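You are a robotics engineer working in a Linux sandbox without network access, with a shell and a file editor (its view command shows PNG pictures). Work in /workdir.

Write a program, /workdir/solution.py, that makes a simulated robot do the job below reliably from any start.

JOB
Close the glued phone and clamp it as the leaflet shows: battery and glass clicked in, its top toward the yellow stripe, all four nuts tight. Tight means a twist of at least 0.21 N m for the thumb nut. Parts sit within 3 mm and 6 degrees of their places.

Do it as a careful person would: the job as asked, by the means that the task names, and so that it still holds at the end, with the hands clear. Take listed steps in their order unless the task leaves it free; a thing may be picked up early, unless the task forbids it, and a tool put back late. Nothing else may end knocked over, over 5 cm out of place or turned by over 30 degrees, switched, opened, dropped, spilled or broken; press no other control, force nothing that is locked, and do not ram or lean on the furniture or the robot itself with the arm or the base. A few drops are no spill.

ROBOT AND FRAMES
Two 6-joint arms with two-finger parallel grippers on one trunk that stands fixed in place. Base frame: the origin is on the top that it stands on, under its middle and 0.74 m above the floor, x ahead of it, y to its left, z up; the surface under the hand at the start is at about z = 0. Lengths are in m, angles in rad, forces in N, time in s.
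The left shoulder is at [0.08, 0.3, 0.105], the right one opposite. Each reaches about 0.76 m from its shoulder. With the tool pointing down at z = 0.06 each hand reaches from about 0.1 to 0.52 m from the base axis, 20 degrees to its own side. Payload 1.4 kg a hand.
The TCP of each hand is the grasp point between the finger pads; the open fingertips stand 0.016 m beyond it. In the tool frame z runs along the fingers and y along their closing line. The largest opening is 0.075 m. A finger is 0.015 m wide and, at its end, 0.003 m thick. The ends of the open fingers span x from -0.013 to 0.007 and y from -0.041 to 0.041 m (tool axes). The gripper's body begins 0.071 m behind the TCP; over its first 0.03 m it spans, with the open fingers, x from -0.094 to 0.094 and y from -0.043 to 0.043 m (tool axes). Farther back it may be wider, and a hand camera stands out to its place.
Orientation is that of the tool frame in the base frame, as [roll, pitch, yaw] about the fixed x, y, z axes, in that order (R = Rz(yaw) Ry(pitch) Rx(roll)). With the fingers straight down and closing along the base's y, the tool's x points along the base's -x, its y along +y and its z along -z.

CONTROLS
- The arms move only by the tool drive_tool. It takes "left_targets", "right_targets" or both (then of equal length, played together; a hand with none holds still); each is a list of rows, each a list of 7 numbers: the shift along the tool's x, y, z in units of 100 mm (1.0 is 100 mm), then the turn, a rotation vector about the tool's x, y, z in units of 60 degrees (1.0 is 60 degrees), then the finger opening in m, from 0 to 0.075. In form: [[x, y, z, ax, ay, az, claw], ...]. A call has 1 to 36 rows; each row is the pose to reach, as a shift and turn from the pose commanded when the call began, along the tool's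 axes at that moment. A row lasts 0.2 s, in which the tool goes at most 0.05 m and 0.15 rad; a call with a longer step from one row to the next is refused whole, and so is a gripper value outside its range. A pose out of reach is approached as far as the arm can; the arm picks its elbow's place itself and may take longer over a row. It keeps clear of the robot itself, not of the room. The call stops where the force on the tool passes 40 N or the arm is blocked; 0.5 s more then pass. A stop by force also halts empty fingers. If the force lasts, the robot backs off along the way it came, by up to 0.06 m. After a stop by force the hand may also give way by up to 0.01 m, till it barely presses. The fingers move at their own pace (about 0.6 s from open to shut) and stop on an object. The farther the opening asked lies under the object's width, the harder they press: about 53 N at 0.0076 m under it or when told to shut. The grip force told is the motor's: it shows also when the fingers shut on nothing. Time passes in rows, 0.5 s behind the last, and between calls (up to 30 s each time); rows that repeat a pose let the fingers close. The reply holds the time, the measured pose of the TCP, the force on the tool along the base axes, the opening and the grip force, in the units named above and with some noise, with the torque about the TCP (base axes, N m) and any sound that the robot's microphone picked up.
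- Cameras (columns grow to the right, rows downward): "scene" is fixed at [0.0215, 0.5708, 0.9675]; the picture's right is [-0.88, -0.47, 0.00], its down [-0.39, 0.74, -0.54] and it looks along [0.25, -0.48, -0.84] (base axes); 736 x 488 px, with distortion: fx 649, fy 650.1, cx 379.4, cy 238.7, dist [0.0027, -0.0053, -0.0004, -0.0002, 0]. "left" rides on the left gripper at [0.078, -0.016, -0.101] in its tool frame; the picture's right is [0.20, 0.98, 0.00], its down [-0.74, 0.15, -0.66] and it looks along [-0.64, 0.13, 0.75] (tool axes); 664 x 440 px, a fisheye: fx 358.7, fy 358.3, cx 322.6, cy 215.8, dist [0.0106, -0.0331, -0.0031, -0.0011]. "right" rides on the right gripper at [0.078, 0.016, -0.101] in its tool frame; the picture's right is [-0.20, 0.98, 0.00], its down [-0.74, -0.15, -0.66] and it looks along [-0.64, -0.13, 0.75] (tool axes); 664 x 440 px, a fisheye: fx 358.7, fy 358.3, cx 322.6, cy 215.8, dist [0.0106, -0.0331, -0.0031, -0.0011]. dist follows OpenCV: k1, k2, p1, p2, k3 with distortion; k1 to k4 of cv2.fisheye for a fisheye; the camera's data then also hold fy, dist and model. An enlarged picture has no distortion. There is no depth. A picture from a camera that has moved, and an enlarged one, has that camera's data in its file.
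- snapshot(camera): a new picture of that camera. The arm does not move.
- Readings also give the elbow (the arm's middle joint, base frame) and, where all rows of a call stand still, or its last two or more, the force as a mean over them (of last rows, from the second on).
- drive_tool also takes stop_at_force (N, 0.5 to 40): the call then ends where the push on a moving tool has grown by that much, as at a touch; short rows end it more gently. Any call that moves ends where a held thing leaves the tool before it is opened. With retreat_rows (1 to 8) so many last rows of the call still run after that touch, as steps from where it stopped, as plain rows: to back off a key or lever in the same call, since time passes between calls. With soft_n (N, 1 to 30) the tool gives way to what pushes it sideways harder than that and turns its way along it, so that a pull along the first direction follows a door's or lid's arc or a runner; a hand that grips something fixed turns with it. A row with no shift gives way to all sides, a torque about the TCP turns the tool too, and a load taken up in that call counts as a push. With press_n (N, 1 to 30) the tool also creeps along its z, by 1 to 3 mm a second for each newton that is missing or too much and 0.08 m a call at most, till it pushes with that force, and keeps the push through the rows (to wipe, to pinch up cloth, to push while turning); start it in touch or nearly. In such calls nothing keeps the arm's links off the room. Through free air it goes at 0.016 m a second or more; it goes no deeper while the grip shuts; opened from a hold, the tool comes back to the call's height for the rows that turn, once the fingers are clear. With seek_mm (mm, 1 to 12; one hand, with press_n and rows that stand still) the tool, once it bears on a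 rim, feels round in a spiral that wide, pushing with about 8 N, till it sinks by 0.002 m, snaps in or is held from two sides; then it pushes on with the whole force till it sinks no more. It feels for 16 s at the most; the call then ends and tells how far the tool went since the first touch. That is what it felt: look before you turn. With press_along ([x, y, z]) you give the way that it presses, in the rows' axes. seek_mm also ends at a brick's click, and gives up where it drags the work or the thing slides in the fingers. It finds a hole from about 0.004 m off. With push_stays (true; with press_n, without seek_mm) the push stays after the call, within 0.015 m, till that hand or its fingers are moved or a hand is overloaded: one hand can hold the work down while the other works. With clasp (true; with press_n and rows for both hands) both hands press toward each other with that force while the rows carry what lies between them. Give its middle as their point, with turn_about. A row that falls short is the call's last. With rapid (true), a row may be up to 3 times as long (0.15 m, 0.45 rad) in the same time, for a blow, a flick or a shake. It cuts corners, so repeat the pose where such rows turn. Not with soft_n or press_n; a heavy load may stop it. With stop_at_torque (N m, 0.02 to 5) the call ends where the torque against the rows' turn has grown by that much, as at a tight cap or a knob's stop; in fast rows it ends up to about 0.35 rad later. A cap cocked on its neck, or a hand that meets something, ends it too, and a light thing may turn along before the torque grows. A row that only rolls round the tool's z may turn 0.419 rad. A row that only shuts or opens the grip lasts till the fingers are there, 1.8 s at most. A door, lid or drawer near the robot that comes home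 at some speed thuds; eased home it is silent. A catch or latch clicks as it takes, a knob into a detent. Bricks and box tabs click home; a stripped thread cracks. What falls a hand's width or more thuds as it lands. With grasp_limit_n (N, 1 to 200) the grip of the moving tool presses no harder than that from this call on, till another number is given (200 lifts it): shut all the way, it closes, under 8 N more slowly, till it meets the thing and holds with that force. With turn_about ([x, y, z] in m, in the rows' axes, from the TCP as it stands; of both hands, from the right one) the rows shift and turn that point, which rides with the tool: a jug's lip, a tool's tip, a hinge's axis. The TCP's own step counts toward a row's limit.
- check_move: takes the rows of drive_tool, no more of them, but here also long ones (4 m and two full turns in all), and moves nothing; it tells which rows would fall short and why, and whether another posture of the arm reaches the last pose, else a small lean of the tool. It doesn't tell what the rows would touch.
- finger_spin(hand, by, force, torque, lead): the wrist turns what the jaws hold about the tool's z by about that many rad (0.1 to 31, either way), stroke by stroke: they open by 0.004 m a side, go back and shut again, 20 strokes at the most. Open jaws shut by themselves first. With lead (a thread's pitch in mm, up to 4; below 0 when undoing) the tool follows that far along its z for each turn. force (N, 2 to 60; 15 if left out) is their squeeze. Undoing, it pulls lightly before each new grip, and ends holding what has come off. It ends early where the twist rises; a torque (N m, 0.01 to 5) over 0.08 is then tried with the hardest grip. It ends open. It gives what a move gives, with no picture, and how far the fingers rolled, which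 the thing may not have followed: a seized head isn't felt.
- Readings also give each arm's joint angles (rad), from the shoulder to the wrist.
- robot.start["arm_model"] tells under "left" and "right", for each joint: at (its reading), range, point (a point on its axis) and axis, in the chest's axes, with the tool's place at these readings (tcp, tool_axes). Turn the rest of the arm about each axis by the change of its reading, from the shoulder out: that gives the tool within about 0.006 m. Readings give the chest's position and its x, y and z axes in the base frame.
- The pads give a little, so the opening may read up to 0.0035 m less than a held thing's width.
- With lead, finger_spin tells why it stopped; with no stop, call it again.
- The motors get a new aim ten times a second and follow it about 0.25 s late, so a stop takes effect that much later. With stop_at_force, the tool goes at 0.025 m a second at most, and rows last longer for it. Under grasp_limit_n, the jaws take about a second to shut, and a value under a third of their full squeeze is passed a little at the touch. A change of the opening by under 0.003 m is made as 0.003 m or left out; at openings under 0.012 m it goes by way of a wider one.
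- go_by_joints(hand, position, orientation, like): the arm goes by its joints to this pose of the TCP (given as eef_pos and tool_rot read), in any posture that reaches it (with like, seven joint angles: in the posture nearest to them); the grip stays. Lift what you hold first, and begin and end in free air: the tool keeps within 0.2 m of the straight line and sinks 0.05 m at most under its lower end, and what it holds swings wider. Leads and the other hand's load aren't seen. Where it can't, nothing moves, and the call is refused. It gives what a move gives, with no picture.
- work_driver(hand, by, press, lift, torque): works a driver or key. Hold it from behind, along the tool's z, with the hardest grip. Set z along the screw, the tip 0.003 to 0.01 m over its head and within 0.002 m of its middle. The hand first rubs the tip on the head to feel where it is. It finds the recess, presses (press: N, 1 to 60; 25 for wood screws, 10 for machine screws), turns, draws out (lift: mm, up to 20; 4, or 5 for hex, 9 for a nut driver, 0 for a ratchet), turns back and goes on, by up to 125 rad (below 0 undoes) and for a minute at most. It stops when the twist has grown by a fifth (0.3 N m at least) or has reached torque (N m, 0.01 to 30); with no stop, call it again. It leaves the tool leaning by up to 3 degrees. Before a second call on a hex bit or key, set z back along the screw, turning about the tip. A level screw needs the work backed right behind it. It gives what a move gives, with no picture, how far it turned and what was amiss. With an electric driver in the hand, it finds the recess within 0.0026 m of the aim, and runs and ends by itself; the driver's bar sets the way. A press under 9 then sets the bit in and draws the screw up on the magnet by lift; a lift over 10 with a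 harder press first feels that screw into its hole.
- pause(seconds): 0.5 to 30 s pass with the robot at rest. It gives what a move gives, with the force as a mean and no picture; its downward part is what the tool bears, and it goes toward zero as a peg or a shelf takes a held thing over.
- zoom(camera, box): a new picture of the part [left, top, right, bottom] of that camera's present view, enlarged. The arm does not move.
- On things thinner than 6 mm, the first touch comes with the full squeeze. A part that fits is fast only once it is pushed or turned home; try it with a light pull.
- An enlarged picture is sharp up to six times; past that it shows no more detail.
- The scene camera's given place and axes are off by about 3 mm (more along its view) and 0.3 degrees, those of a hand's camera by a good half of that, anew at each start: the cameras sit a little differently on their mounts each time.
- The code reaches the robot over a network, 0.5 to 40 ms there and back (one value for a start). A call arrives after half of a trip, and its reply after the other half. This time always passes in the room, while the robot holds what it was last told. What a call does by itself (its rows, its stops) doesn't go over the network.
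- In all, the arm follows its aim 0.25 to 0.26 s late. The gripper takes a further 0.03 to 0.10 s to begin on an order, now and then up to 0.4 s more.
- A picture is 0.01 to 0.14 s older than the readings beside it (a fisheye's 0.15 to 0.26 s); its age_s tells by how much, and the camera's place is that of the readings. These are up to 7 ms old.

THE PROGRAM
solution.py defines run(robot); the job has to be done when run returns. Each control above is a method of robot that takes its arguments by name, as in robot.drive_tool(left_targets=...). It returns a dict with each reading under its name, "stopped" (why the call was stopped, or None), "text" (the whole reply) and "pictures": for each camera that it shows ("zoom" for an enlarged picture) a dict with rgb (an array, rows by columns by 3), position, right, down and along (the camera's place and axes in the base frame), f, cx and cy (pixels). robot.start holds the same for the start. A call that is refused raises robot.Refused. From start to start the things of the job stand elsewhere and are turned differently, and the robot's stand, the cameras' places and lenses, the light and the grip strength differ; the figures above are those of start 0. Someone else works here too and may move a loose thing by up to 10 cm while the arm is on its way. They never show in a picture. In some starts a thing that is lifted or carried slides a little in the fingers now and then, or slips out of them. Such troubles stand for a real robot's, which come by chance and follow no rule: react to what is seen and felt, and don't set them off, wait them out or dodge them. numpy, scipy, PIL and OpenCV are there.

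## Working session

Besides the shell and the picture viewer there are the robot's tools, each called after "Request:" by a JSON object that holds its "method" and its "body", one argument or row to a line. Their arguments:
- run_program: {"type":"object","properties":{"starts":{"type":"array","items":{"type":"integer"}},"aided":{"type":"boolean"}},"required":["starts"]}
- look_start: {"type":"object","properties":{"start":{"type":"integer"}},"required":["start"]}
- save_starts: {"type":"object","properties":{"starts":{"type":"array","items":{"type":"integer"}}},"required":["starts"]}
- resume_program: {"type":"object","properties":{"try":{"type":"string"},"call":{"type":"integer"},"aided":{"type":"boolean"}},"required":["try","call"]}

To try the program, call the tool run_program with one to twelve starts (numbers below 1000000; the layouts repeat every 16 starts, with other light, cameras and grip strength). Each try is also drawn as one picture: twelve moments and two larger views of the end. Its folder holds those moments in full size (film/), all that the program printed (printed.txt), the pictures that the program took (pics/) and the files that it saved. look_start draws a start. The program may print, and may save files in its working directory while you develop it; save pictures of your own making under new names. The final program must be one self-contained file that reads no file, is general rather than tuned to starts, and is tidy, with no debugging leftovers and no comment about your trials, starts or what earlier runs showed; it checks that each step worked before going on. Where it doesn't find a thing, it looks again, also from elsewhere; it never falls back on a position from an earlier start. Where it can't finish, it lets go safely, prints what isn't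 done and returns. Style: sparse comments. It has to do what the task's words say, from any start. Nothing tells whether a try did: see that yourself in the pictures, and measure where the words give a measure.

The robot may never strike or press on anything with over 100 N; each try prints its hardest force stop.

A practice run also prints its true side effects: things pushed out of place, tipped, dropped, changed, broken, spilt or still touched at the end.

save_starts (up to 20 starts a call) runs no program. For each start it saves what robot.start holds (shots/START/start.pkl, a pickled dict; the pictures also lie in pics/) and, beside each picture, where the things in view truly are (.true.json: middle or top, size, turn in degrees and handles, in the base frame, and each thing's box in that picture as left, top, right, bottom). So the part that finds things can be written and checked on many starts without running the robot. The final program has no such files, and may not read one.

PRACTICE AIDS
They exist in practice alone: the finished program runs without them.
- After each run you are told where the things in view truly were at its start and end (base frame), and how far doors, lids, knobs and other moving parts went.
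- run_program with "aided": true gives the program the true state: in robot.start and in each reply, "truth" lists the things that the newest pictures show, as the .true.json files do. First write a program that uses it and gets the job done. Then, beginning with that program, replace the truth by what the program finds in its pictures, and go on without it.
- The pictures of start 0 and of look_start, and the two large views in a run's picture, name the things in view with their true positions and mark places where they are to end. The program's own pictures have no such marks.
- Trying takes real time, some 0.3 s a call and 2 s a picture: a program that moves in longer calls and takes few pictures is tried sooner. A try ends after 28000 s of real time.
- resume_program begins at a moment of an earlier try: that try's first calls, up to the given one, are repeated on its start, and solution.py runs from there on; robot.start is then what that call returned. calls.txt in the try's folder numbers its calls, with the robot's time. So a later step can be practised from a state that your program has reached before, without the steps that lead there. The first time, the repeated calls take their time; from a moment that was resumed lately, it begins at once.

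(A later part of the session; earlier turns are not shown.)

```bash
cd /workdir && cat src/d_arm.py src/e_plan.py
```

```text
# ---------------------------------------------------------------- what is believed about cameras, arms and parts

class Trouble(Exception):
    """A step went wrong and may be tried again."""


class Stuck(Trouble):
    """Trying again won't help."""


class Belief:
    """Joint covariance of the errors of all arms, cameras and parts (an error-state Kalman filter)."""

    def __init__(self):
        self.P = np.zeros((0, 0))

    def add(self, sigma):
        self.P = np.pad(self.P, (0, len(sigma)))
        index = np.arange(len(self.P) - len(sigma), len(self.P))
        self.loosen(index, sigma)
        return index

    def loosen(self, index, sigma, keep=1.0):
        self.P[index] *= np.reshape(keep, (-1, 1))
        self.P[:, index] *= keep
        self.P[index, index] += np.square(sigma)

    def sight_line(self, eye, part):
        """The part's pose in the camera, and how that depends on all errors."""
        def seen_with(dx):
            return inv(eye.camera(eye.x + dx)) @ part.pose

        T, eps = seen_with(0), 1e-5
        H = np.zeros((6, len(self.P)))
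        H[:, eye.index] = np.transpose([unstep(inv(T) @ seen_with(eps * e)) for e in np.eye(len(eye.x))]) / eps
        H[:, part.index] = np.eye(6)
        return T, H

    def expect(self, eye, part):
        """The part's pose in the camera, how far it may be off, and what an offset tells about all errors."""
        T, H = self.sight_line(eye, part)
        spread = np.linalg.cholesky(H @ self.P @ H.T + np.diag((UNITS * eye.noise) ** 2))
        return T, spread, np.linalg.solve(spread, H @ self.P).T

    def pin(self, eye, part, yaw):
        """Takes it as known in which direction the camera has the part and, within yaw, how it is turned."""
        T, H = self.sight_line(eye, part)
        ray = np.r_[unit(inv(T)[:3, 3]), 0, 0, 0]
        doubt = np.diag((UNITS * [3, 3, 3, 100, 100, yaw]) ** 2) + np.outer(ray, ray)
        self.P -= self.P @ H.T @ np.linalg.solve(H @ self.P @ H.T + doubt, H @ self.P)


class SceneCamera:
    name, held = "scene", None
    noise = np.array([0.4, 0.4, 0.4, 0.1, 0.1, 0.1])

    def __init__(self, belief, picture):
        self.mount = picture.pose
        self.x = np.zeros(6)
        self.index = belief.add(UNITS * [3, 3, 5, 0.3, 0.3, 0.3])

    def camera(self, x=None):
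        return self.mount @ step(self.x if x is None else x)

    def absorb(self, dx):
        self.x = self.x + dx


class Part:
    def __init__(self, belief, kind, T, sigma):
        self.belief, self.kind, self.pose = belief, kind, T
        self.index = belief.add(UNITS * sigma)
        self.slot, self.moves = None, 0

    def put(self, T, sigma):
        self.pose = T
        self.belief.loosen(self.index, UNITS * sigma, keep=0.0)

    def absorb(self, dx):
        self.pose = self.pose @ step(dx)

    @property
    def resting(self):
        """Its pose, lifted where that would reach into the table."""
        return raised(self.pose, max(-apply(self.pose, self.kind.shape.points)[:, 2].min(), 0))


# ---------------------------------------------------------------- an arm

PLAY = DEG * np.array([0.2, 0.1, 0.1, 0.15, 0.17, 0.12])
LAG = DEG * np.array([0.2, 0.4, 0.42, 0.35, 0.35, 0.3])
JITTER = DEG * np.array([0.09, 0.15, 0.17, 0.14, 0.12, 0.14])
WANDER = 0.15 * DEG
STIFFNESS = np.array([80, 80, 80, 10, 10, 10])
Q_MID = np.array([0.0, 0.5, 1.5, 1.2, 0.0, 0.0])
JOINT_SETS = [np.flatnonzero([k >> j & 1 for j in range(6)]) for k in range(1, 64)]
WIDE_OPEN = 0.075


class Wire:
    """The line to the robot; keeps its newest readings."""

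    def __init__(self, robot):
        self.robot, self.readings, self.sounds = robot, robot.start, ""

    def call(self, control, **args):
        try:
            reply = getattr(self.robot, control)(**args)
        except self.robot.Refused as refusal:
            raise Trouble(f"{control} refused: {refusal}")
        if "t" in reply:
            self.readings = reply
            self.sounds += str(reply.get("heard") or "")
        return reply

    def pause(self):
        self.call("pause", seconds=0.5)

    def picture(self, camera, box=None):
        if box is None:
            return Picture(self.call("snapshot", camera=camera)["pictures"][camera])
        return Picture(self.call("zoom", camera=camera, box=[int(round(v)) for v in box])["pictures"]["zoom"])


class Arm:
    """Moves in true poses. Its errors x are: stand, joint offsets, joint gains, passing joint errors, tool."""
    noise = np.array([0.12, 0.12, 0.12, 0.06, 0.06, 0.06])

    def __init__(self, wire, belief, name, picture):
        self.wire, self.belief, self.name = wire, belief, name
        self.command = self.reading
        self.link = inverse(name, self.reading)
        self.mount = inv(self.reading) @ picture.pose
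        self.jaws = self.opening
        self.x = np.zeros(30)
        self.index = belief.add(np.r_[UNITS * [1.5, 1.5, 1.5, 0.15, 0.15, 0.15], DEG * np.array([1.5, 2, 2, 2.5, 1.5, 3]),
                                      DEG * np.array([0.3, 0.8, 0.8, 0.8, 0.3, 0.3]), [WANDER] * 6,
                                      UNITS * [1, 1, 1, 0.2, 0.2, 0.2]])
        self.held = self.grip = None
        self.busy, self.stowed, self.barred = True, False, np.zeros((0, 6))

    @property
    def reading(self):
        r = self.wire.readings
        return pose(Rotation.from_euler("xyz", r[self.name + "_tool_rot"]).as_matrix(), r[self.name + "_eef_pos"])

    @property
    def opening(self):
        return self.wire.readings[self.name + "_opening"]

    @property
    def force(self):
        r = self.wire.readings
        return np.array(r.get(self.name + "_mean force", r[self.name + "_wrist_force"]))

    @property
    def torque(self):
        return np.array(self.wire.readings[self.name + "_wrist_torque"])

    @property
    def pose(self):
        return self.model(self.link, self.x)

    @staticmethod
    def true(q, x):
        return q + x[6:12] + x[12:18] * (q - Q_MID) + x[18:24]

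    def model(self, q, x):
        return step(x[:6]) @ forward(self.name, self.true(q, x)) @ step(x[24:])

    def joints(self, T):
        x = self.x
        q = inverse(self.name, inv(step(x[:6])) @ T @ inv(step(x[24:])))
        return (q - x[6:12] - x[18:24] + x[12:18] * Q_MID) / (1 + x[12:18])

    def camera(self, x=None):
        return self.model(self.link, self.x if x is None else x) @ self.mount

    def absorb(self, dx):
        self.x = self.x + dx

    def hand(self, seen=False, spread=None):
        """Palm and fingers as bodies before the hand's camera."""
        palm = Body(PALM, inv(self.mount), spread=spread, seen=False, margin=1.2 * MM)
        return [palm] + [Body(FINGERS[g], shift(0, g * self.opening / 2, 0), palm, seen=seen, margin=1.2 * MM)
                         for g in (1, -1)]

    def note(self, way):
        """Takes up the gear play along the way gone and ages the passing errors."""
        before, q = self.link, inverse(self.name, self.reading)
        for aim in way:
            self.link = np.clip(self.link, aim - PLAY - LAG, aim + PLAY + LAG)
        self.link = np.clip(self.link, q - PLAY, q + PLAY)
        moved = np.abs(np.diff([before, *way, self.link], axis=0)).sum(0) if len(way) > 4 else np.abs(self.link - before)
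        keep = np.exp(-moved / (12 * DEG)) * (1 - 0.1 * np.minimum(moved / (0.3 * DEG), 1))
        self.x[18:24] *= keep
        self.belief.loosen(self.index[18:24], WANDER * np.sqrt(1 - keep ** 2), keep)

    def bar(self, q):
        self.barred = np.vstack([self.barred, q])

    def setbacks(self, q):
        """How often the arm has failed to get to about these postures."""
        return (np.abs(q[..., None, :] - self.barred).max(-1) < 9 * DEG).sum(-1)

    def order(self, control, rows, **options):
        steps = np.array([unstep(inv(self.command) @ forward(self.name, q)) for q, _ in rows])
        # A check takes the turns literally, so they must run on past half a turn.
        for before, now in zip(steps[:, 3:], steps[1:, 3:]) if control == "check_move" else ():
            now += unit(now) * 2 * np.pi * np.round((before - now) @ unit(now) / (2 * np.pi))
        targets = np.c_[steps / (UNITS * ([100] * 3 + [60] * 3)), np.clip([width for _, width in rows], 0, WIDE_OPEN)]
        return self.wire.call(control, **{self.name + "_targets": targets.tolist()}, **options)

    def allows(self, way, jaws):
        some = np.linspace(0, len(way) - 1, min(len(way), 36)).round().astype(int)
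        return "fall short" not in self.order("check_move", [(way[k], jaws) for k in some])["text"]

    def stay(self):
        """After a row has fallen short the commanded pose isn't known; this makes it the measured one."""
        r = self.wire.readings
        self.bar(self.link)
        self.wire.call("go_by_joints", hand=self.name, position=r[self.name + "_eef_pos"],
                       orientation=r[self.name + "_tool_rot"], like=r[self.name + "_joint angles"])

    def send(self, aims, jaws=None, **options):
        """Plays joint aims as rows; returns why the robot stopped, if it did."""
        jaws = np.broadcast_to(self.jaws if jaws is None else jaws, len(aims))
        rows, last, q = [], self.command, inverse(self.name, self.command)
        for aim, width in zip(aims, jaws):
            d = unstep(inv(last) @ forward(self.name, aim))
            n = int(max(norm(d[:3]) / 0.045, norm(d[3:]) / 0.146) / (3 if options.get("rapid") else 1)) + 1
            rows += [(q + (aim - q) * k / n, width) for k in range(1, n + 1)]
            last, q = forward(self.name, aim), aim
        while rows:
            count = len(rows) if len(rows) <= 36 else min(36, len(rows) - 4)
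            batch, rows = rows[:count], rows[count:]
            reply = self.order("drive_tool", batch, **options)
            short = "out of reach" in reply["text"]
            stopped = reply["stopped"] or short and "out of reach"
            self.jaws = batch[-1][1]
            self.command = self.reading if stopped else forward(self.name, batch[-1][0])
            self.note([] if stopped else [q for q, _ in batch])
            if short:
                self.stay()
            if stopped:
                return stopped
        return None

    def aims(self, way):
        """Joint aims that run ahead of a way by the friction's lag; idle joints keep their aim."""
        lead = np.clip((inverse(self.name, self.command) - self.link) / (PLAY + LAG), -1, 1)
        aims = []
        for a, b in zip([self.link, *way], way):
            lead = np.clip(lead + (b - a) / (0.08 * DEG), -1, 1)
            aims.append(np.clip(b + lead * (PLAY + LAG), Q_LOW, Q_HIGH))
        return aims

    def attempt(self, way, jaws=None, rest=2, **options):
        if np.isnan(way).any():
            raise Trouble("out of reach")
        aims = self.aims(way)
        return self.send(aims + aims[-1:] * rest, jaws, **options)

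    def follow(self, way, jaws=None, rest=2):
        stopped = self.attempt(way, jaws, rest)
        if stopped:
            raise Trouble(stopped)

    def reach(self, T):
        """Joint angles for this pose, leaning the tool about its tip as little as the joints demand."""
        tip = apply(T, [0, 0, TIP])
        axis = unit(np.cross(tip - ROOT[self.name], UP))
        leans = DEG * np.r_[np.arange(0, 10, 0.25), np.arange(10, 60), -np.arange(0.25, 10, 0.25), -np.arange(10, 40)]
        poses = np.tile(shift(*tip), (len(leans), 1, 1))
        poses[:, :3, :3] = Rotation.from_rotvec(np.outer(leans, axis)).as_matrix() @ T[:3, :3]
        q = self.joints(poses @ shift(0, 0, -TIP))
        return q[np.argmax(np.minimum(leeway(q), 1.2 * DEG) - 0.001 * np.abs(leans))]

    def line(self, goal, pace=10 * MM):
        start = self.pose
        d = unstep(inv(start) @ goal)
        n = int(max(norm(d[:3]) / pace, norm(d[3:]) / 0.12)) + 1
        return [self.reach(blend(start, goal, k / n)) for k in range(1, n + 1)]

    def loaded(self, q, force):
        """The joint aim that makes the fingertips push with this force when they are held at q."""
        return q + jacobian(self.name, q, (0, 0, TIP))[:3].T @ force / STIFFNESS

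    def glide(self, goal, pace=10 * MM, jaws=None, rest=2):
        self.follow(self.line(goal, pace), jaws, rest)

    def set_jaws(self, width, rest=2):
        stopped = self.send([inverse(self.name, self.command)] * (1 + rest), width)
        if stopped:
            raise Trouble(stopped)

    def miss(self, goal, point):
        now = self.pose
        return np.r_[apply(goal, point) - apply(now, point), rotvec(goal @ inv(now))]

    def settle(self, goal, tolerance, point=(0, 0, TIP), tries=8):
        """Nudges as few joints as will do till a point of the tool is within tolerance (mm, degrees; base axes)."""
        tolerance, boost = UNITS * tolerance, np.zeros(6)
        leaning = self.model(self.reach(goal), self.x)
        goal = shift(*(apply(goal, point) - apply(leaning, point))) @ leaning
        for done in range(tries):
            miss = self.miss(goal, point) / tolerance
            if np.abs(miss).max() < 1:
                return done
            J = jacobian(self.name, self.link, point) / tolerance[:, None]
            best = (np.inf, None, None)
            for joints in JOINT_SETS:
                dq = np.linalg.lstsq(J[:, joints], miss, rcond=None)[0]
                cost = norm(miss - J[:, joints] @ dq) ** 2 + norm(J[:, joints] * JITTER[joints]) ** 2
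                best = min(best, (cost, joints, dq), key=lambda b: b[0])
            _, joints, dq = best
            aim, before = inverse(self.name, self.command), self.link
            aim[joints] = before[joints] + dq + np.sign(dq) * (PLAY + LAG + boost)[joints]
            stopped = self.send([np.clip(aim, Q_LOW, Q_HIGH)] * 3)
            if stopped:
                raise Trouble(stopped)
            stuck = (self.link - before)[joints] / dq < 0.35
            boost[joints] = np.where(stuck, boost[joints] + 0.1 * DEG, 0)
        return tries


# ---------------------------------------------------------------- room for the hand

def hand_points():
    """Points under one finger (y from its pad) and under the rest of the hand, in the tool's frame."""
    finger = []
    for z in np.r_[np.arange(16, -4, -2.5), np.arange(-4, -60, -5)]:
        back = np.interp(-z, [-16, 19, 46, 60], [-5.5, -35, -64, -94])
        thick = np.interp(-z, [-16, 19, 46, 60], [3, 9.5, 22, 24])
        n = int((7 - back) / 7) + 2
        finger += [(x, y, z) for x in np.linspace(back, 7, n) for y in (0, thick)]
        finger += [(x, y, z) for x in (back, 7) for y in np.arange(6, thick, 6)]
    body = [(x, y, -58) for x in np.linspace(-96, 16, 15) for y in np.linspace(-50, 50, 13)]
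    body += [(x, y, -78) for x in np.linspace(20, 100, 9) for y in np.linspace(-40, 40, 9)]
    body += [(x, y, z) for x, y in ring(-44, 0, 45, 12) for z in (-130, -190, -250)]
    body += [(100, y, -125) for y in (-40, 0, 40)]
    return np.array(finger) * MM, np.array(body) * MM


FINGER_POINTS, BODY_POINTS = hand_points()


# The robot keeps these balls on its hand (x, y, z, radius) out of these boxes (x, y, half sizes) and off its upper arm.
GUARD_BALLS = MM * np.array([(7, 10, 4, 30), (7, -10, 4, 30), (-44, 11, -64, 82), (-44, -11, -64, 82),
                             (-3, 49, -55, 45), (-3, -49, -55, 45), (83, -19, -134, 48)])
GUARD_BOXES = MM * np.array([(60, 300, 12, 82, 52), (60, -300, 12, 82, 52), (0, 0, 14, 14, 400), (0, 0, 30, 30, 40)])


def guard_room(side, q, opening):
    """How far the hand is from where the robot would stop it for its own sake."""
    _, shoulder, *_, tool = links(side, q)
    balls = GUARD_BALLS[:, :3] * [1, np.sign(ROOT[side][1]), 1]
    balls[:2, 1] += np.sign(balls[:2, 1]) * opening / 2
    balls = balls @ np.swapaxes(tool[:, :3, :3], 1, 2) + tool[:, None, :3, 3]
    local = (balls - shoulder[:, None, :3, 3]) @ shoulder[:, :3, :3]
    local[..., 2] -= np.clip(local[..., 2], -5 * MM, UPPER)
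    gaps = [np.linalg.norm(local, axis=-1) - 19 * MM]
    for x, y, *size in GUARD_BOXES:
        gaps.append(np.linalg.norm(np.maximum(np.abs(balls - [x, y, 0]) - size, 0), axis=-1))
    return (np.min(gaps, 0) - GUARD_BALLS[:, 3]).min(-1)


def body_room(arm, q, opening):
    """The guard goes by the readings, a touch by the true angles."""
    return np.minimum(guard_room(arm.name, q, opening), guard_room(arm.name, arm.true(q, arm.x), opening) + 5 * MM)


def hand_cloud(opening):
    finger = FINGER_POINTS + [0, opening / 2, 0]
    return np.vstack([finger, finger * [1, -1, 1], BODY_POINTS])


class Terrain:
    """Heights of everything on the table, one cell per mm."""
    corner, cells = np.array([-0.2, -1.0]), (1100, 1900)

    def __init__(self, solids):
        self.height = np.zeros(self.cells, np.uint8)
        for points in sorted(solids, key=lambda p: p[:, 2].max()):
            outline = cv2.convexHull(np.round((points[:, :2] - self.corner)[:, ::-1] / MM).astype(np.int32))
            cv2.fillConvexPoly(self.height, outline, int(np.clip(np.ceil(points[:, 2].max() / MM - 0.3), 0, 255)))
        self.grown = {}

    def under(self, points, margin):
        if margin not in self.grown:
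            self.grown[margin] = cv2.dilate(self.height, cv2.getStructuringElement(
                cv2.MORPH_ELLIPSE if margin < 5 else cv2.MORPH_RECT, (2 * margin + 1,) * 2))
        cell = np.clip(np.round((points[..., :2] - self.corner) / MM), 0, np.array(self.cells) - 1).astype(int)
        return self.grown[margin][cell[..., 0], cell[..., 1]] * MM

    def clearance(self, poses, cloud, margin, floor=0.0):
        """Height of each pose's lowest point over whatever stands within margin (mm) of it."""
        points = cloud @ np.swapaxes(poses[..., :3, :3], -1, -2) + poses[..., None, :3, 3]
        under = self.under(points, margin)
        return (np.minimum(points[..., 2], 0.254) - np.where(under > 0, np.maximum(under, floor), floor)).min(-1)

    def elbow_room(self, arm, q):
        out = SHOULDER + UPPER * np.sin(q[:, 1:2])
        return self.under(ROOT[arm.name][:2] + out * np.c_[np.cos(q[:, 0]), np.sin(q[:, 0])], 65) < 0.25


# ---------------------------------------------------------------- choosing grips and ways

TILTS = DEG * np.array([0, 5, 10, 15, 20, 25, 30, 35, -5, -10, -15, -20, -25, -30, -35, -40])
DETOUR = 3.0


class Grip:
    """The tool's pose in the part's frame, leaning about the line on which the fingers close."""

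    def __init__(self, grip, tilt):
        x, y, z, yaw, width, cost = grip
        self.width, self.tilt = width * MM, tilt
        self.cost = cost + (tilt / (18 * DEG)) ** 2 * (1 if tilt > 0 else 1.5)
        self.pose = tool_down(MM * np.array([x, y, z + 5.5 * abs(np.sin(tilt))]), yaw * DEG, tilt) @ shift(0, 0, -TIP)


@lru_cache
def kind_grips(kind):
    itself, grips = Terrain(kind.shape.hulls), [Grip(grip, tilt) for grip in kind.grips for tilt in TILTS]
    return [grip for grip in grips if itself.clearance(grip.pose, hand_cloud(grip.width + 5 * MM), 1, floor=-1.0) > 0]


def penalty(room, least, enough, scale):
    return np.where(room > least, (np.maximum(enough - room, 0) / scale) ** 2, np.inf)


def strain(arm, poses, lift, opening, terrain):
    """What it costs to stand at each pose and to rise from it by lift; infinite where that can't be done."""
    q, risen, opening = arm.joints(poses), arm.joints(raised(poses, lift)), min(opening, WIDE_OPEN)
    room, elbow = np.minimum(leeway(q), leeway(risen)), np.minimum(q[:, 2], risen[:, 2])
    cost = penalty(room, 3 * DEG, 12 * DEG, 7 * DEG) + penalty(elbow, 41 * DEG, 55 * DEG, 9 * DEG)
    cost += np.take([0, DETOUR, np.inf], arm.setbacks(q), mode="clip")
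    able = np.flatnonzero(np.isfinite(cost))
    cost[able] += penalty(body_room(arm, q[able], opening), 0, 24 * MM, 8 * MM)
    able, cloud = np.flatnonzero(np.isfinite(cost)) if terrain else [], hand_cloud(opening)
    for some in (able[k:k + 100] for k in range(0, len(able), 100)):
        tight = terrain.clearance(poses[some], cloud, 2, floor=0.5 * MM)
        roomy = terrain.clearance(poses[some], cloud[cloud[:, 2] < 5 * MM], 7)
        clear = (tight > -0.01 * MM) & (terrain.clearance(poses[some], BODY_POINTS, 12) > -35 * MM)
        clear &= terrain.elbow_room(arm, q[some])
        cost[some] += np.where(clear, np.clip((6 * MM - roomy) / (8 * MM), 0, 2), np.inf)
    return cost


def eased(arm, corners, pace):
    """Rows along a polyline of joint angles that start and end gently."""
    corners = np.array(corners)
    poses = [forward(arm.name, q) for q in corners]
    need = [max(norm(d[:3]) / pace, norm(d[3:]) / 0.135, np.abs(b - a).max() / 0.16, 1e-6)
            for a, b, d in zip(corners, corners[1:], (unstep(inv(A) @ B) for A, B in zip(poses, poses[1:])))]
    along = np.r_[0, np.cumsum(need)]
    at = easing(along[-1]) * along[-1]
    return list(np.stack([np.interp(at, along, corners[:, j]) for j in range(6)], 1))


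def routes(arm, goal, terrain, cloud):
    """Ways up, across and down to the goal: the low ones that are clear first, then those that are nearly so."""
    start, tight = arm.pose, []

    def column(T, z):
        n = int(max(z - T[2, 3], 0) / 0.02) + 1
        return [arm.reach(raised(T, max(z - T[2, 3], 0) * k / n)) for k in range(1, n + 1)]

    def drawn_in(T, z, radius):
        out = (T[:3, 3] - ROOT[arm.name]) * [1, 1, 0]
        return arm.reach(shift(*(out * (np.clip(norm(out), 0.22, radius) / norm(out) - 1))) @ raised(T, max(z - T[2, 3], 0)))

    for z, radius in [(z, None) for z in (0.07, 0.09, 0.11, 0.13)] + [(z, r) for r in (0.36, 0.26, 0.22) for z in (0.12, 0.16)]:
        up, down = column(start, z), column(goal, z)[::-1]
        via = [up[-1]] + ([drawn_in(T, z, radius) for T in (start, goal)] if radius else []) + [down[0]]
        if leeway(np.array(via)).min() < -1 * DEG:
            continue
        across = np.array([a + (b - a) * s for a, b in zip(via, via[1:])
                           for s in np.linspace(0, 1, int(np.abs(b - a).max() / 0.06) + 2)])
        clear = terrain.clearance(arm.model(across, arm.x), cloud, 12, floor=28 * MM) - ~terrain.elbow_room(arm, across)
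        room = min(clear.min(), 2 * body_room(arm, across, WIDE_OPEN).min() - 8 * MM)
        way = [arm.link, *up, *across, *down, arm.reach(goal)]
        if room > 12 * MM:
            yield way
        elif room > -20 * MM:
            tight.append((room, way))
    yield from (way for _, way in sorted(tight, key=lambda t: -t[0]))
```

```bash
cd /workdir && cat src/f_find.py src/g_bench.py src/gg_survey.py
```

```text
# ---------------------------------------------------------------- first guesses from colours

CELL = 2 * MM
STRIP = 4 * MM


def top_view(picture, camera, low, high, z):
    """Log colours of the plane at height z between two corners; rows run along y."""
    x, y = np.meshgrid(np.arange(low[0], high[0], CELL, np.float32), np.arange(low[1], high[1], CELL, np.float32))
    uv = picture.project(apply(inv(camera), np.stack([x, y, np.full_like(x, z)], -1))).astype(np.float32)
    image = picture.blurred(max(0.7, 0.4 * CELL * picture.focal[0] / camera[2, 3]))
    return np.log(cv2.remap(image, uv, None, cv2.INTER_LINEAR, borderMode=cv2.BORDER_REPLICATE) + 8)


def contrast(plane, length, width, gap):
    """How far the mean in a box tops the highest of the means in four strips round it."""
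    def mean(a, b):
        return cv2.blur(plane, tuple(2 * int(v / CELL / 2) + 1 for v in (a, b)))

    ends, sides = mean(STRIP, width), mean(length, STRIP)
    far = [int(round((v / 2 + gap + STRIP / 2) / CELL)) for v in (length, width)]
    around = [np.roll(strip, g * n, axis) for strip, n, axis in ((ends, far[0], 1), (sides, far[1], 0)) for g in (1, -1)]
    return mean(length, width) - np.max(around, 0)


def marks(colours, kind):
    """Cells and turns at which a kind's mark stands out, the clearest first."""
    cue, _, _, length, width, gap, least = kind.mark
    plane = colours @ cue.astype(np.float32)
    size, found = np.array(plane.shape[::-1]), []
    for degrees in range(0, 180, 10) if length != width else [0]:
        M = cv2.getRotationMatrix2D((0, 0), degrees, 1)
        corners = rect(0, size[0], 0, size[1]) @ M[:, :2].T
        M[:, 2] = -corners.min(0)
        turned = cv2.warpAffine(plane, M, tuple(int(v) for v in np.ptp(corners, axis=0)), borderMode=cv2.BORDER_REPLICATE)
        score = contrast(turned, length * MM, width * MM, gap * MM)
        peaks = (score > least) & (score == cv2.dilate(score, np.ones((9, 9))))
        cells = (np.argwhere(peaks)[:, ::-1] - M[:, 2]) @ M[:, :2]
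        found += [(s, cell, degrees * DEG) for s, cell in zip(score[peaks], cells) if (cell > 2).all() and (cell < size - 3).all()]
    best = []
    for _, cell, yaw in sorted(found, key=lambda f: -f[0]):
        if all(norm(cell - other) * CELL > max(length, width, 30) * MM / 2 for other, _ in best):
            best.append((cell, yaw))
    return best


def tinted(picture, kind, T):
    """Whether a kind's mark has its colour, with the part at this pose before the camera."""
    _, x, z, length, width, _, _ = kind.mark
    length, width = (14, 14) if kind is SLEEVE else (0.6 * length, 0.6 * width)
    points = MM * np.array([(x + a * length, b * width, z) for a in np.linspace(-0.5, 0.5, 5) for b in np.linspace(-0.5, 0.5, 5)])
    uv = picture.project(apply(T, points)).astype(np.float32)
    logs = np.log(np.median(cv2.remap(picture.blurred(0.7), uv[None], None, cv2.INTER_LINEAR)[0], 0) + 8)
    return norm(logs[::2] - logs[1] - kind.tint) < 0.15 + 0.38 * norm(kind.tint)


# ---------------------------------------------------------------- the bench: seeing and moving

ON_TABLE = np.array([6, 6, 0.6, 0.3, 0.3, 6])
ANYHOW = np.array([6, 6, 4, 6, 6, 6])
AS_SEEN = np.array([0.3, 0.3, 0.2, 0.2, 0.2, 0.3])
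SEATED = np.array([1.0, 1.0, 0.3, 0.2, 0.2, 1.0])
ASKEW = np.array([3, 3, 3, 4, 4, 4])
IN_GRIP = np.array([1, 0.3, 1, 0.8, 1.5, 0.8])
STOWED = DEG * np.array([-30, 75, 60, 0, 0])
OWN_BODY = [(ring(0, 0, 55), 50), (rect(-38, 38, -38, 38), 100), (ring(-10, 0, 32), 300)]
OWN_BODY += [solid for y in (-300, 300) for solid in [(ring(60, y, 36), 130), (rect(24, 96, y - 100, y + 100), 20)]]


class Slot:
    """A place in the clamp, the heights at which its part engages and is let go, and the aim's tolerance (mm)."""

    def __init__(self, kind, x, y, z, yaw, entry, release, tolerance):
        self.kind, self.pose = kind, flat(x * MM, y * MM, z * MM, yaw * DEG)
        self.entry, self.drop, self.tolerance = (entry - z) * MM, (release - z) * MM, tolerance
        self.part = self.seat = None
        self.done, self.tries = False, 0


class Bench:
    def __init__(self, robot):
        self.wire, self.belief = Wire(robot), Belief()
        self.first = {name: Picture(data) for name, data in robot.start["pictures"].items()}
        self.scene = SceneCamera(self.belief, self.first["scene"])
        self.arms = [Arm(self.wire, self.belief, name, self.first[name]) for name in ("left", "right")]
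        self.parts, self.fixtures, self.slots, self.base, self.lost = [], [], [], None, {}

    def forget(self, part):
        self.parts = [p for p in self.parts if p is not part]
        self.lost[part.kind] = part.pose[:3, 3]

    def lying(self):
        return [p for p in self.parts if p.slot is None and all(arm.held is not p for arm in self.arms)]

    def terrain(self, without=(), mover=None, mats=()):
        placed = [(p.kind, p.pose) for p in self.lying() if p not in without]
        placed += [(s.kind, self.base.pose @ s.seat) for s in self.slots if s.part and s.part not in without]
        solids = [apply(T, hull) for kind, T in placed for hull in kind.shape.hulls]
        solids += [MM * np.c_[outline, np.full(len(outline), z)] for outline, z in OWN_BODY]
        solids += [apply(arm.pose, hand_cloud(arm.opening)) + 0.2 * UP
                   for arm in self.arms if mover not in (None, arm) and not arm.stowed]
        return Terrain(solids + self.fixtures + list(mats))

    # ------------------------------------------------------------ seeing

    def staged(self, eye, part, T, spread, slip, extra):
        """The bodies that a picture of this part shows or is hidden by."""
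        main = Body(part.kind.shape, T, spread=spread)
        bodies = {part: main}
        if part.kind is BASE:
            for slot in self.slots:
                if slot.part:
                    bodies[slot.part] = Body(slot.kind.shape, slot.seat, main, loose(*extra.get(slot.part, AS_SEEN)))
        for other in self.lying():
            if other is not part and norm((other.pose - part.pose)[:2, 3]) < other.kind.radius + part.kind.radius + 0.03:
                bodies[other] = Body(other.kind.shape, T @ inv(part.pose) @ other.pose, seen=False, margin=2 * MM)
        if eye is not self.scene:
            bodies["palm"], bodies["finger"], bodies["thumb"] = eye.hand()
            if eye.held:
                bodies["grip"] = Body(None, shift(0, 0, TIP), bodies["palm"], loose(*(slip * IN_GRIP)))
                bodies[eye.held] = Body(eye.held.kind.shape, shift(0, 0, -TIP) @ eye.grip, bodies["grip"], margin=0.8 * MM)
        return bodies

    def match(self, eye, pictures, part, slip=1.0, extra=None, tries=4):
        """Fits a part, what is in the hand and the extra seated parts, from several first guesses."""
        extra = extra or {}
        T, spread, gain = self.belief.expect(eye, part)
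        sizes = np.linalg.norm(spread, axis=1)
        off = max((sizes[:3].max() + sizes[3:].max() * part.kind.radius) / MM, slip if eye.held else 0,
                  *(sigma[0] for sigma in extra.values()))
        reach = [r for r in (16, 8, 4) if r < 4 * off] + [2, 1.2]
        rng, best = np.random.default_rng(0), (-np.inf, None)
        for attempt in range(tries):
            bodies = self.staged(eye, part, T, spread, slip, extra)
            free = [bodies[key] for key in (part, "grip", *extra) if key in bodies]
            for body in free if attempt else ():
                body.z = rng.normal(size=len(body.z)) * 0.8
            fit(pictures, list(bodies.values()), reach)
            wanted = [bodies[key].support for key in (part, eye.held, *extra) if key]
            best = max(best, (sum(wanted) - 0.003 * sum(norm(b.z) ** 2 for b in free), bodies), key=lambda b: b[0])
            if min(wanted) > 0.9:
                break
        return best[1], gain

    def trust(self, eye, part, bodies, gain):
        """Updates all beliefs from a fit; the second round takes up what the linear step has left."""
        main = bodies[part]
        z, noise = main.z, (UNITS * eye.noise) ** 2 * np.linalg.solve(main.spread.T, main.z)
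        for _ in range(2):
            dx = gain @ z
            for thing in [self.scene, *self.arms, *self.parts]:
                thing.absorb(dx[thing.index])
            z = np.linalg.solve(main.spread, unstep(inv(part.pose) @ eye.camera() @ main.pose) - noise)
        self.belief.P -= gain @ (np.eye(6) - main.cov) @ gain.T
        if eye.held and bodies[eye.held].support > 0.5:
            eye.grip = eye.mount @ bodies[eye.held].pose

    def zoom(self, eye, points, margin=20):
        """A picture of just the part of the view that holds these points."""
        frame = self.first[eye.name]
        uv = frame.project(apply(inv(eye.camera()), points))
        low, high = np.maximum(uv.min(0) - margin, 0), np.minimum(uv.max(0) + margin, frame.size)
        shape = frame.size / frame.size[1] if eye is self.scene else np.ones(2)
        size = max(((high - low) / shape).max(), 82 if eye is self.scene else 130) * shape
        if size[1] > 400:
            return self.wire.picture(eye.name)
        corner = np.clip((low + high - size) / 2, 0, frame.size - size)
        return self.wire.picture(eye.name, np.r_[corner, corner + size])

    def look(self, eye, part, focus=None, **options):
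        """Sees a part about where it is expected and updates all beliefs. Returns the fitted bodies or None."""
        self.belief.loosen(part.index, np.array([1, 1, 0, 0, 0, 1 / part.kind.radius]) * (0.1 if part is self.base else 0.35) * MM)
        for again in (False, True):
            if part is self.base and eye is not self.scene:
                pictures = [self.wire.picture(eye.name)] + ([] if focus is None else [self.zoom(eye, focus)])
            else:
                pictures = [self.zoom(eye, apply(part.pose, part.kind.shape.points), 50 if again else 30)]
            bodies, gain = self.match(eye, pictures, part, **options)
            main = bodies[part]
            whole = [body for body in bodies.values() if main in body.chain]
            support = max(main.support, sum(b.matched for b in whole) / max(sum(b.count for b in whole), 1))
            if support > part.kind.proof and main.matched > 14 and (again or norm(main.z) < 4.5):
                self.trust(eye, part, bodies, gain)
                return bodies
            if not again:
                self.wire.pause()
                self.belief.loosen(part.index, UNITS * [3, 3, 1, 0.5, 0.5, 3 * MM / part.kind.radius / DEG])
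                options["tries"] = 12
        return None

    def find_fingers(self, arm, pictures):
        """Corrects the camera's place on the hand from pictures of the open fingers."""
        mount = Body(None, np.eye(4), spread=loose(1.5, 1.5, 2.2, 0.12, 0.12, 0.12))
        palm, *fingers = arm.hand(seen=True)
        palm.parent, palm.shape = mount, None
        fit(pictures, [mount, palm, *fingers], (6, 3, 1.5, 1))
        arm.mount = inv(palm.pose)
        return min(f.support for f in fingers)

    # ------------------------------------------------------------ moving

    def travel(self, arm, goal, jaws=None, then=None):
        """Clears the other arm away and goes to the goal, provided that the robot would go on to then."""
        other = self.arms[arm is self.arms[0]]
        if other.busy:
            self.park(other)
        if not other.stowed and norm((goal - other.pose)[:2, 3]) < 0.33:
            other.follow(eased(other, [other.link, np.r_[other.link[0], STOWED]], 0.042), rest=1)
            other.stowed = True
        self.carry(arm, goal, jaws, then)
        self.wire.pause()

    def carry(self, arm, goal, jaws=None, then=None):
        opening = max(arm.opening, jaws or 0)
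        cloud, onward = hand_cloud(opening), [] if then is None else [arm.reach(then)]
        if arm.held:
            cloud = np.vstack([cloud, apply(arm.grip, arm.held.kind.shape.edges[::2, 0])])
        for corners in routes(arm, goal, self.terrain(mover=arm), cloud):
            way = eased(arm, corners, 0.028 if arm.held else 0.042)
            if arm.allows(way + onward, arm.opening if jaws is None else jaws):
                widths = None if jaws is None else [arm.jaws if k < len(way) // 2 else jaws for k in range(len(way) + 1)]
                arm.busy, arm.stowed = True, False
                return arm.follow(way, widths, rest=1)
        arm.bar(arm.reach(goal if then is None else then))
        raise Trouble("no clear way")

    def park(self, arm):
        az = 0.0 if arm.name == "left" else -35 * DEG
        self.carry(arm, tool_down(ROOT[arm.name] * [1, 1, 0] + [0.18 * np.cos(az), 0.18 * np.sin(az), 0.15], az))
        arm.busy = False

    def park_both(self):
        for arm in sorted(self.arms, key=lambda arm: not arm.busy):
            if arm.busy or arm.stowed:
                self.park(arm)


# ---------------------------------------------------------------- finding things

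ANYWHERE = np.array([3e4, 3e4, 0, 0, 0, 1e4])
HALF_TABLE = 0.65


class Survey(Bench):
    def __init__(self, robot):
        super().__init__(robot)
        self.leaflet = self.spots = self.probe = None
        self.views, self.mats, self.surveyed = [], [], False

    def find_leaflet(self):
        """The leaflet stands at the middle of the table's far side; a wall runs along the table's left edge."""
        for eye in [self.scene, self.scene, *self.arms]:
            picture, fits = self.wire.picture(eye.name), []
            for x in np.arange(0.42, 0.72, 0.03):
                for y in np.arange(-0.33, 0.34, 0.03):
                    fits.append(Body(LEAFLET, inv(eye.camera()) @ shift(x, y, 0), spread=loose(15, 15, 2, 0.3, 0.3, 1)))
                    fit([picture], fits[-1:], (24, 12, 5))
            best = max(fits, key=lambda b: b.matched)
            if best.support > 0.62:
                self.leaflet = shift(*(eye.camera() @ best.pose)[:2, 3], 0)
                break
            self.park_both()
        else:
            raise Trouble("can't find the leaflet")
        slabs = [(rect(x - 12, 250, -222, 222), (x + 4) * 1.75) for x in range(0, 150, 4)]
        slabs += [(rect(-900, 400, HALF_TABLE / MM - 10, 1200), 300), (rect(190, 500, -1200, 1200), 300)]
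        self.fixtures += [apply(self.leaflet, MM * np.c_[outline, np.full(4, z)]) for outline, z in slabs]
        grid = np.array([(x, y, 0) for x in np.arange(0.06, 0.68, 0.02) for y in np.arange(-0.9, 0.9, 0.02)])
        self.spots = grid[self.on_table(grid, 0.03)]

    def on_table(self, points, margin=0.0):
        x, y, _ = apply(inv(self.leaflet), points).T
        behind = (x > -margin) & (np.abs(y) < 0.21 + margin)
        return (np.abs(y) < HALF_TABLE - margin) & (x < 0.2 - margin) & (np.asarray(points).T[0] > margin) & ~behind

    def in_view(self, eye, camera, points):
        X = apply(inv(camera), points)
        shown = self.first[eye.name].shows(X, 8)
        for body in eye.hand() if eye is not self.scene else ():
            back = inv(body.pose)
            shown[shown] = ~body.shape.hides(back[:3, 3], apply(back, X[shown]), 1 * MM)
        return shown

    def list_views(self, arm):
        """High poses of a hand, each with the spots of the table that it shows well."""
        terrain, cloud, root = self.terrain(), hand_cloud(WIDE_OPEN), ROOT[arm.name] * [1, 1, 0]
        for az in np.arange(-105, 106, 15) * DEG:
            for r in (0.16, 0.22, 0.28, 0.34, 0.40):
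                for roll in np.arange(-90, 91, 45) * DEG:
                    poses = np.array([tool_down(root + [r * np.cos(az), r * np.sin(az), z], az + roll) for z in (0.17, 0.15, 0.13)])
                    q = arm.joints(poses)
                    good = (leeway(q) > 2 * DEG) & (terrain.clearance(poses, cloud, 25) > 0.02)
                    good &= guard_room(arm.name, q, WIDE_OPEN) > 20 * MM
                    T = poses[good.argmax()]
                    if good.any() and T[0, 3] > 0.1 and T[1, 3] * np.sign(root[1]) > -0.08 and terrain.elbow_room(arm, q[good])[0]:
                        camera = T @ arm.mount
                        shown = np.linalg.norm(self.spots - camera[:3, 3], axis=1) < 1.6 * camera[2, 3]
                        for x, y in ring(0, 0, 0.03, 4):
                            shown[shown] = self.in_view(arm, camera, self.spots[shown] + [x, y, 0])
                        self.views.append((arm, T, q[good.argmax()], shown))

    # ------------------------------------------------------------ one picture

    def guesses(self, eye, picture, kinds):
        """Where the marks of these kinds stand out: the kind, and the mark's pose before the camera."""
        camera = eye.camera()
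        spots = self.spots[self.in_view(eye, camera, self.spots)]
        if eye is not self.scene:
            spots = spots[np.linalg.norm(spots - camera[:3, 3], axis=1) < 2 * camera[2, 3]]
        if not len(spots):
            return
        low = spots.min(0) - 0.06
        colours = top_view(picture, camera, low, spots.max(0) + 0.06, 15 * MM)
        for kind in kinds:
            found = np.array([flat(*(low[:2] + cell * CELL), 15 * MM, yaw) for cell, yaw in marks(colours, kind)]).reshape(-1, 4, 4)
            found = inv(camera) @ found[self.in_view(eye, camera, found[:, :3, 3]) & self.on_table(found[:, :3, 3])]
            found = [T for T in found if tinted(picture, kind, T @ shift(-kind.mark[1] * MM, 0, -kind.mark[2] * MM))]
            yield from ((kind, T) for T in found[:12 if kind is SLEEVE else 6])

    def taken(self, eye, kind, T):
        """Whether a known thing already accounts for what is seen there."""
        for part in self.lying():
            off = apply(inv(part.pose), T[:3, 3])[:2]
            if part.kind is kind:
                spread = self.belief.expect(eye, part)[1][:2]
                if off @ np.linalg.solve(spread @ spread.T + np.eye(2) * (8 * MM) ** 2, off) < 9:
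                    return True
            if part.kind is not BASE and kind is not BAR and part.kind.radius > kind.radius:
                if (np.abs(off) < 0.8 * part.kind.size[:2]).all():
                    return True
        return any(s.part and s.kind is kind and norm((self.base.pose @ s.seat - T)[:2, 3]) < 28 * MM for s in self.slots)

    def confirm(self, eye, picture, kind, mark, height, sigma):
        """Fits a kind at a guess, as lying at this height, and looks closer; returns the new part or None."""
        origin, mark = eye.camera()[:3, 3], eye.camera() @ mark
        ray = mark[:3, 3] - origin
        place = origin + ray * (height + kind.mark[2] * MM - origin[2]) / ray[2]
        turns = {1: (0, 180), 12: (0, 10, 20)}.get(kind.turns, (0,))
        poses = [flat(*place[:2], height, yaw_of(mark) + a * DEG) @ shift(-kind.mark[1] * MM, 0, 0) for a in turns]
        if any(self.taken(eye, kind, T) for T in poses):
            return None
        part = self.probe = self.probe or Part(self.belief, kind, poses[0], sigma)
        part.kind = kind

        def attempt(T):
            part.put(T, np.maximum(sigma, ANYWHERE))
            self.belief.pin(eye, part, 6)
            return self.match(eye, [picture], part, tries=3)

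        bodies, gain = attempt(max(poses, key=lambda T: attempt(T)[0][part].matched) if len(poses) > 1 else poses[0])
        body = bodies[part]
        if not self.proven(body, kind, 0.1) or not tinted(picture, kind, body.pose):
            return None
        fit([self.zoom(eye, apply(eye.camera() @ body.pose, kind.shape.points))], list(bodies.values()), (2, 1.2))
        if not self.proven(body, kind) or self.taken(eye, kind, eye.camera() @ body.pose):
            return None
        self.parts.append(part)
        self.probe = None
        self.trust(eye, part, bodies, gain)
        return part

    @staticmethod
    def proven(body, kind, grace=0.0):
        enough = 0.3 if kind is BASE else 0.7 if kind.radius < 0.05 else 0.55
        return body.support > kind.proof - grace and body.shown > enough and norm(body.z) < 5

    def review(self, eye, picture):
        """Learns about the arm from the known parts in a picture, and drops those that are gone."""
        for part in sorted(self.lying(), key=lambda p: -p.kind.radius):
            camera = eye.camera()
            if self.in_view(eye, camera, part.pose[None, :3, 3])[0]:
                bodies, gain = self.match(eye, [picture], part)
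                if self.proven(bodies[part], part.kind):
                    self.trust(eye, part, bodies, gain)
                elif eye is not self.scene and bodies[part].shown > 0.8 and norm((camera - part.pose)[:3, 3]) < 1.6 * camera[2, 3]:
                    if not self.look(eye, part):
                        self.forget(part)

    def spot(self, eye, kinds, laid_out=False):
        """Adds the new parts of these kinds that a picture shows; laid out, they are still where they were put for the job."""
        picture = self.wire.picture(eye.name)
        self.review(eye, picture)
        for kind, mark in list(self.guesses(eye, picture, kinds)):
            if kind is BASE:
                rests = [] if self.base in self.parts else [(0, ON_TABLE)]
            elif laid_out and kind is not PAD:
                rests = [(0 if kind.mat is None else STAND, ON_TABLE)]
            else:
                rests = [(5 * MM, ANYHOW)]
                if self.base and norm((eye.camera() @ mark - self.base.pose)[:2, 3]) < BASE.radius:
                    rests += [(z * MM, ANYHOW) for z in (18, 32, 46)]
            for height, sigma in rests:
                part = self.confirm(eye, picture, kind, mark, height, sigma)
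                if part:
                    self.base = part if kind is BASE else self.base
                    if kind.mat is not None and abs(part.pose[2, 3] - STAND) < 4 * MM and not part.moves:
                        self.mats.append(apply(part.pose, MM * np.c_[kind.mat, np.zeros(4)]))
                    break

    # ------------------------------------------------------------ many pictures

    def missing(self):
        """The kinds of which fewer parts are known than the job takes."""
        return [k for k in KINDS if sum(p.kind is k for p in self.parts) < max(sum(s.kind is k for s in self.slots), 1)]

    def search(self, kinds, found, near=None, laid_out=False, limit=36):
        """Goes from view to view, the most promising first, till found() holds."""
        def worth(view):
            arm, _, q, shown = view
            return need[shown].sum() / (1 + 0.25 * np.abs(q - arm.link)[[0, 5]].sum() + 0.4 * (not arm.busy))

        need, views = np.ones(len(self.spots)), [view for view in self.views if not view[0].setbacks(view[2])]
        if near is not None:
            need += 40 * np.exp(-(np.linalg.norm(self.spots - near, axis=1) / 0.11) ** 2)
        for _ in range(limit):
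            if found():
                break
            arm, T, _, shown = views.pop(int(np.argmax([worth(view) for view in views])))
            self.travel(arm, T, None if arm.held else WIDE_OPEN)
            self.spot(arm, kinds, laid_out)
            need[shown] *= 0.15
        return found()

    def seek(self, kind):
        """Makes sure that a loose part of this kind is known."""
        def found():
            return any(p.kind is kind for p in self.lying())

        near = self.lost.get(kind, self.leaflet[:3, 3] - [0.2, 0, 0] if kind is BASE else None)
        for limit in (6, 30):
            if not self.search([kind], found, near, limit=limit):
                self.park_both()
                self.spot(self.scene, [kind])
        if not found():
            raise Stuck(f"can't find the {kind.name}")

    def calibrate(self, arm):
        """Views the base with the wrist rolled three ways."""
        terrain, root = self.terrain(), ROOT[arm.name] * [1, 1, 0]
        out = (self.base.pose[:3, 3] - root) * [1, 1, 0]
        for roll, height in ((0, 0.14), (55, 0.13), (-55, 0.12), (0, 0.11)):
            p = root + unit(out) * min(norm(out) - 0.03, 0.46) + height * UP
            T = tool_down(p, np.arctan2(out[1], out[0]) + roll * DEG * (1 if norm(out) < 0.52 else 0.6))
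            q = arm.reach(T)[None]
            if terrain.clearance(arm.model(q, arm.x), hand_cloud(WIDE_OPEN), 15)[0] > 0.01 and not arm.setbacks(q)[0]:
                self.travel(arm, T)
                self.look(arm, self.base, tries=14)

    def survey(self):
        if not self.views:
            self.find_leaflet()
            self.park_both()
            self.wire.pause()
            for arm in self.arms:
                self.find_fingers(arm, [self.first[arm.name], self.wire.picture(arm.name)])
                self.list_views(arm)
        self.spot(self.scene, [BASE])
        self.seek(BASE)
        for arm in sorted(self.arms, key=lambda a: norm(self.base.pose[:3, 3] - ROOT[a.name])):
            self.calibrate(arm)
        self.search(KINDS, lambda: not self.missing(), laid_out=True, limit=22)
        self.surveyed = True
```

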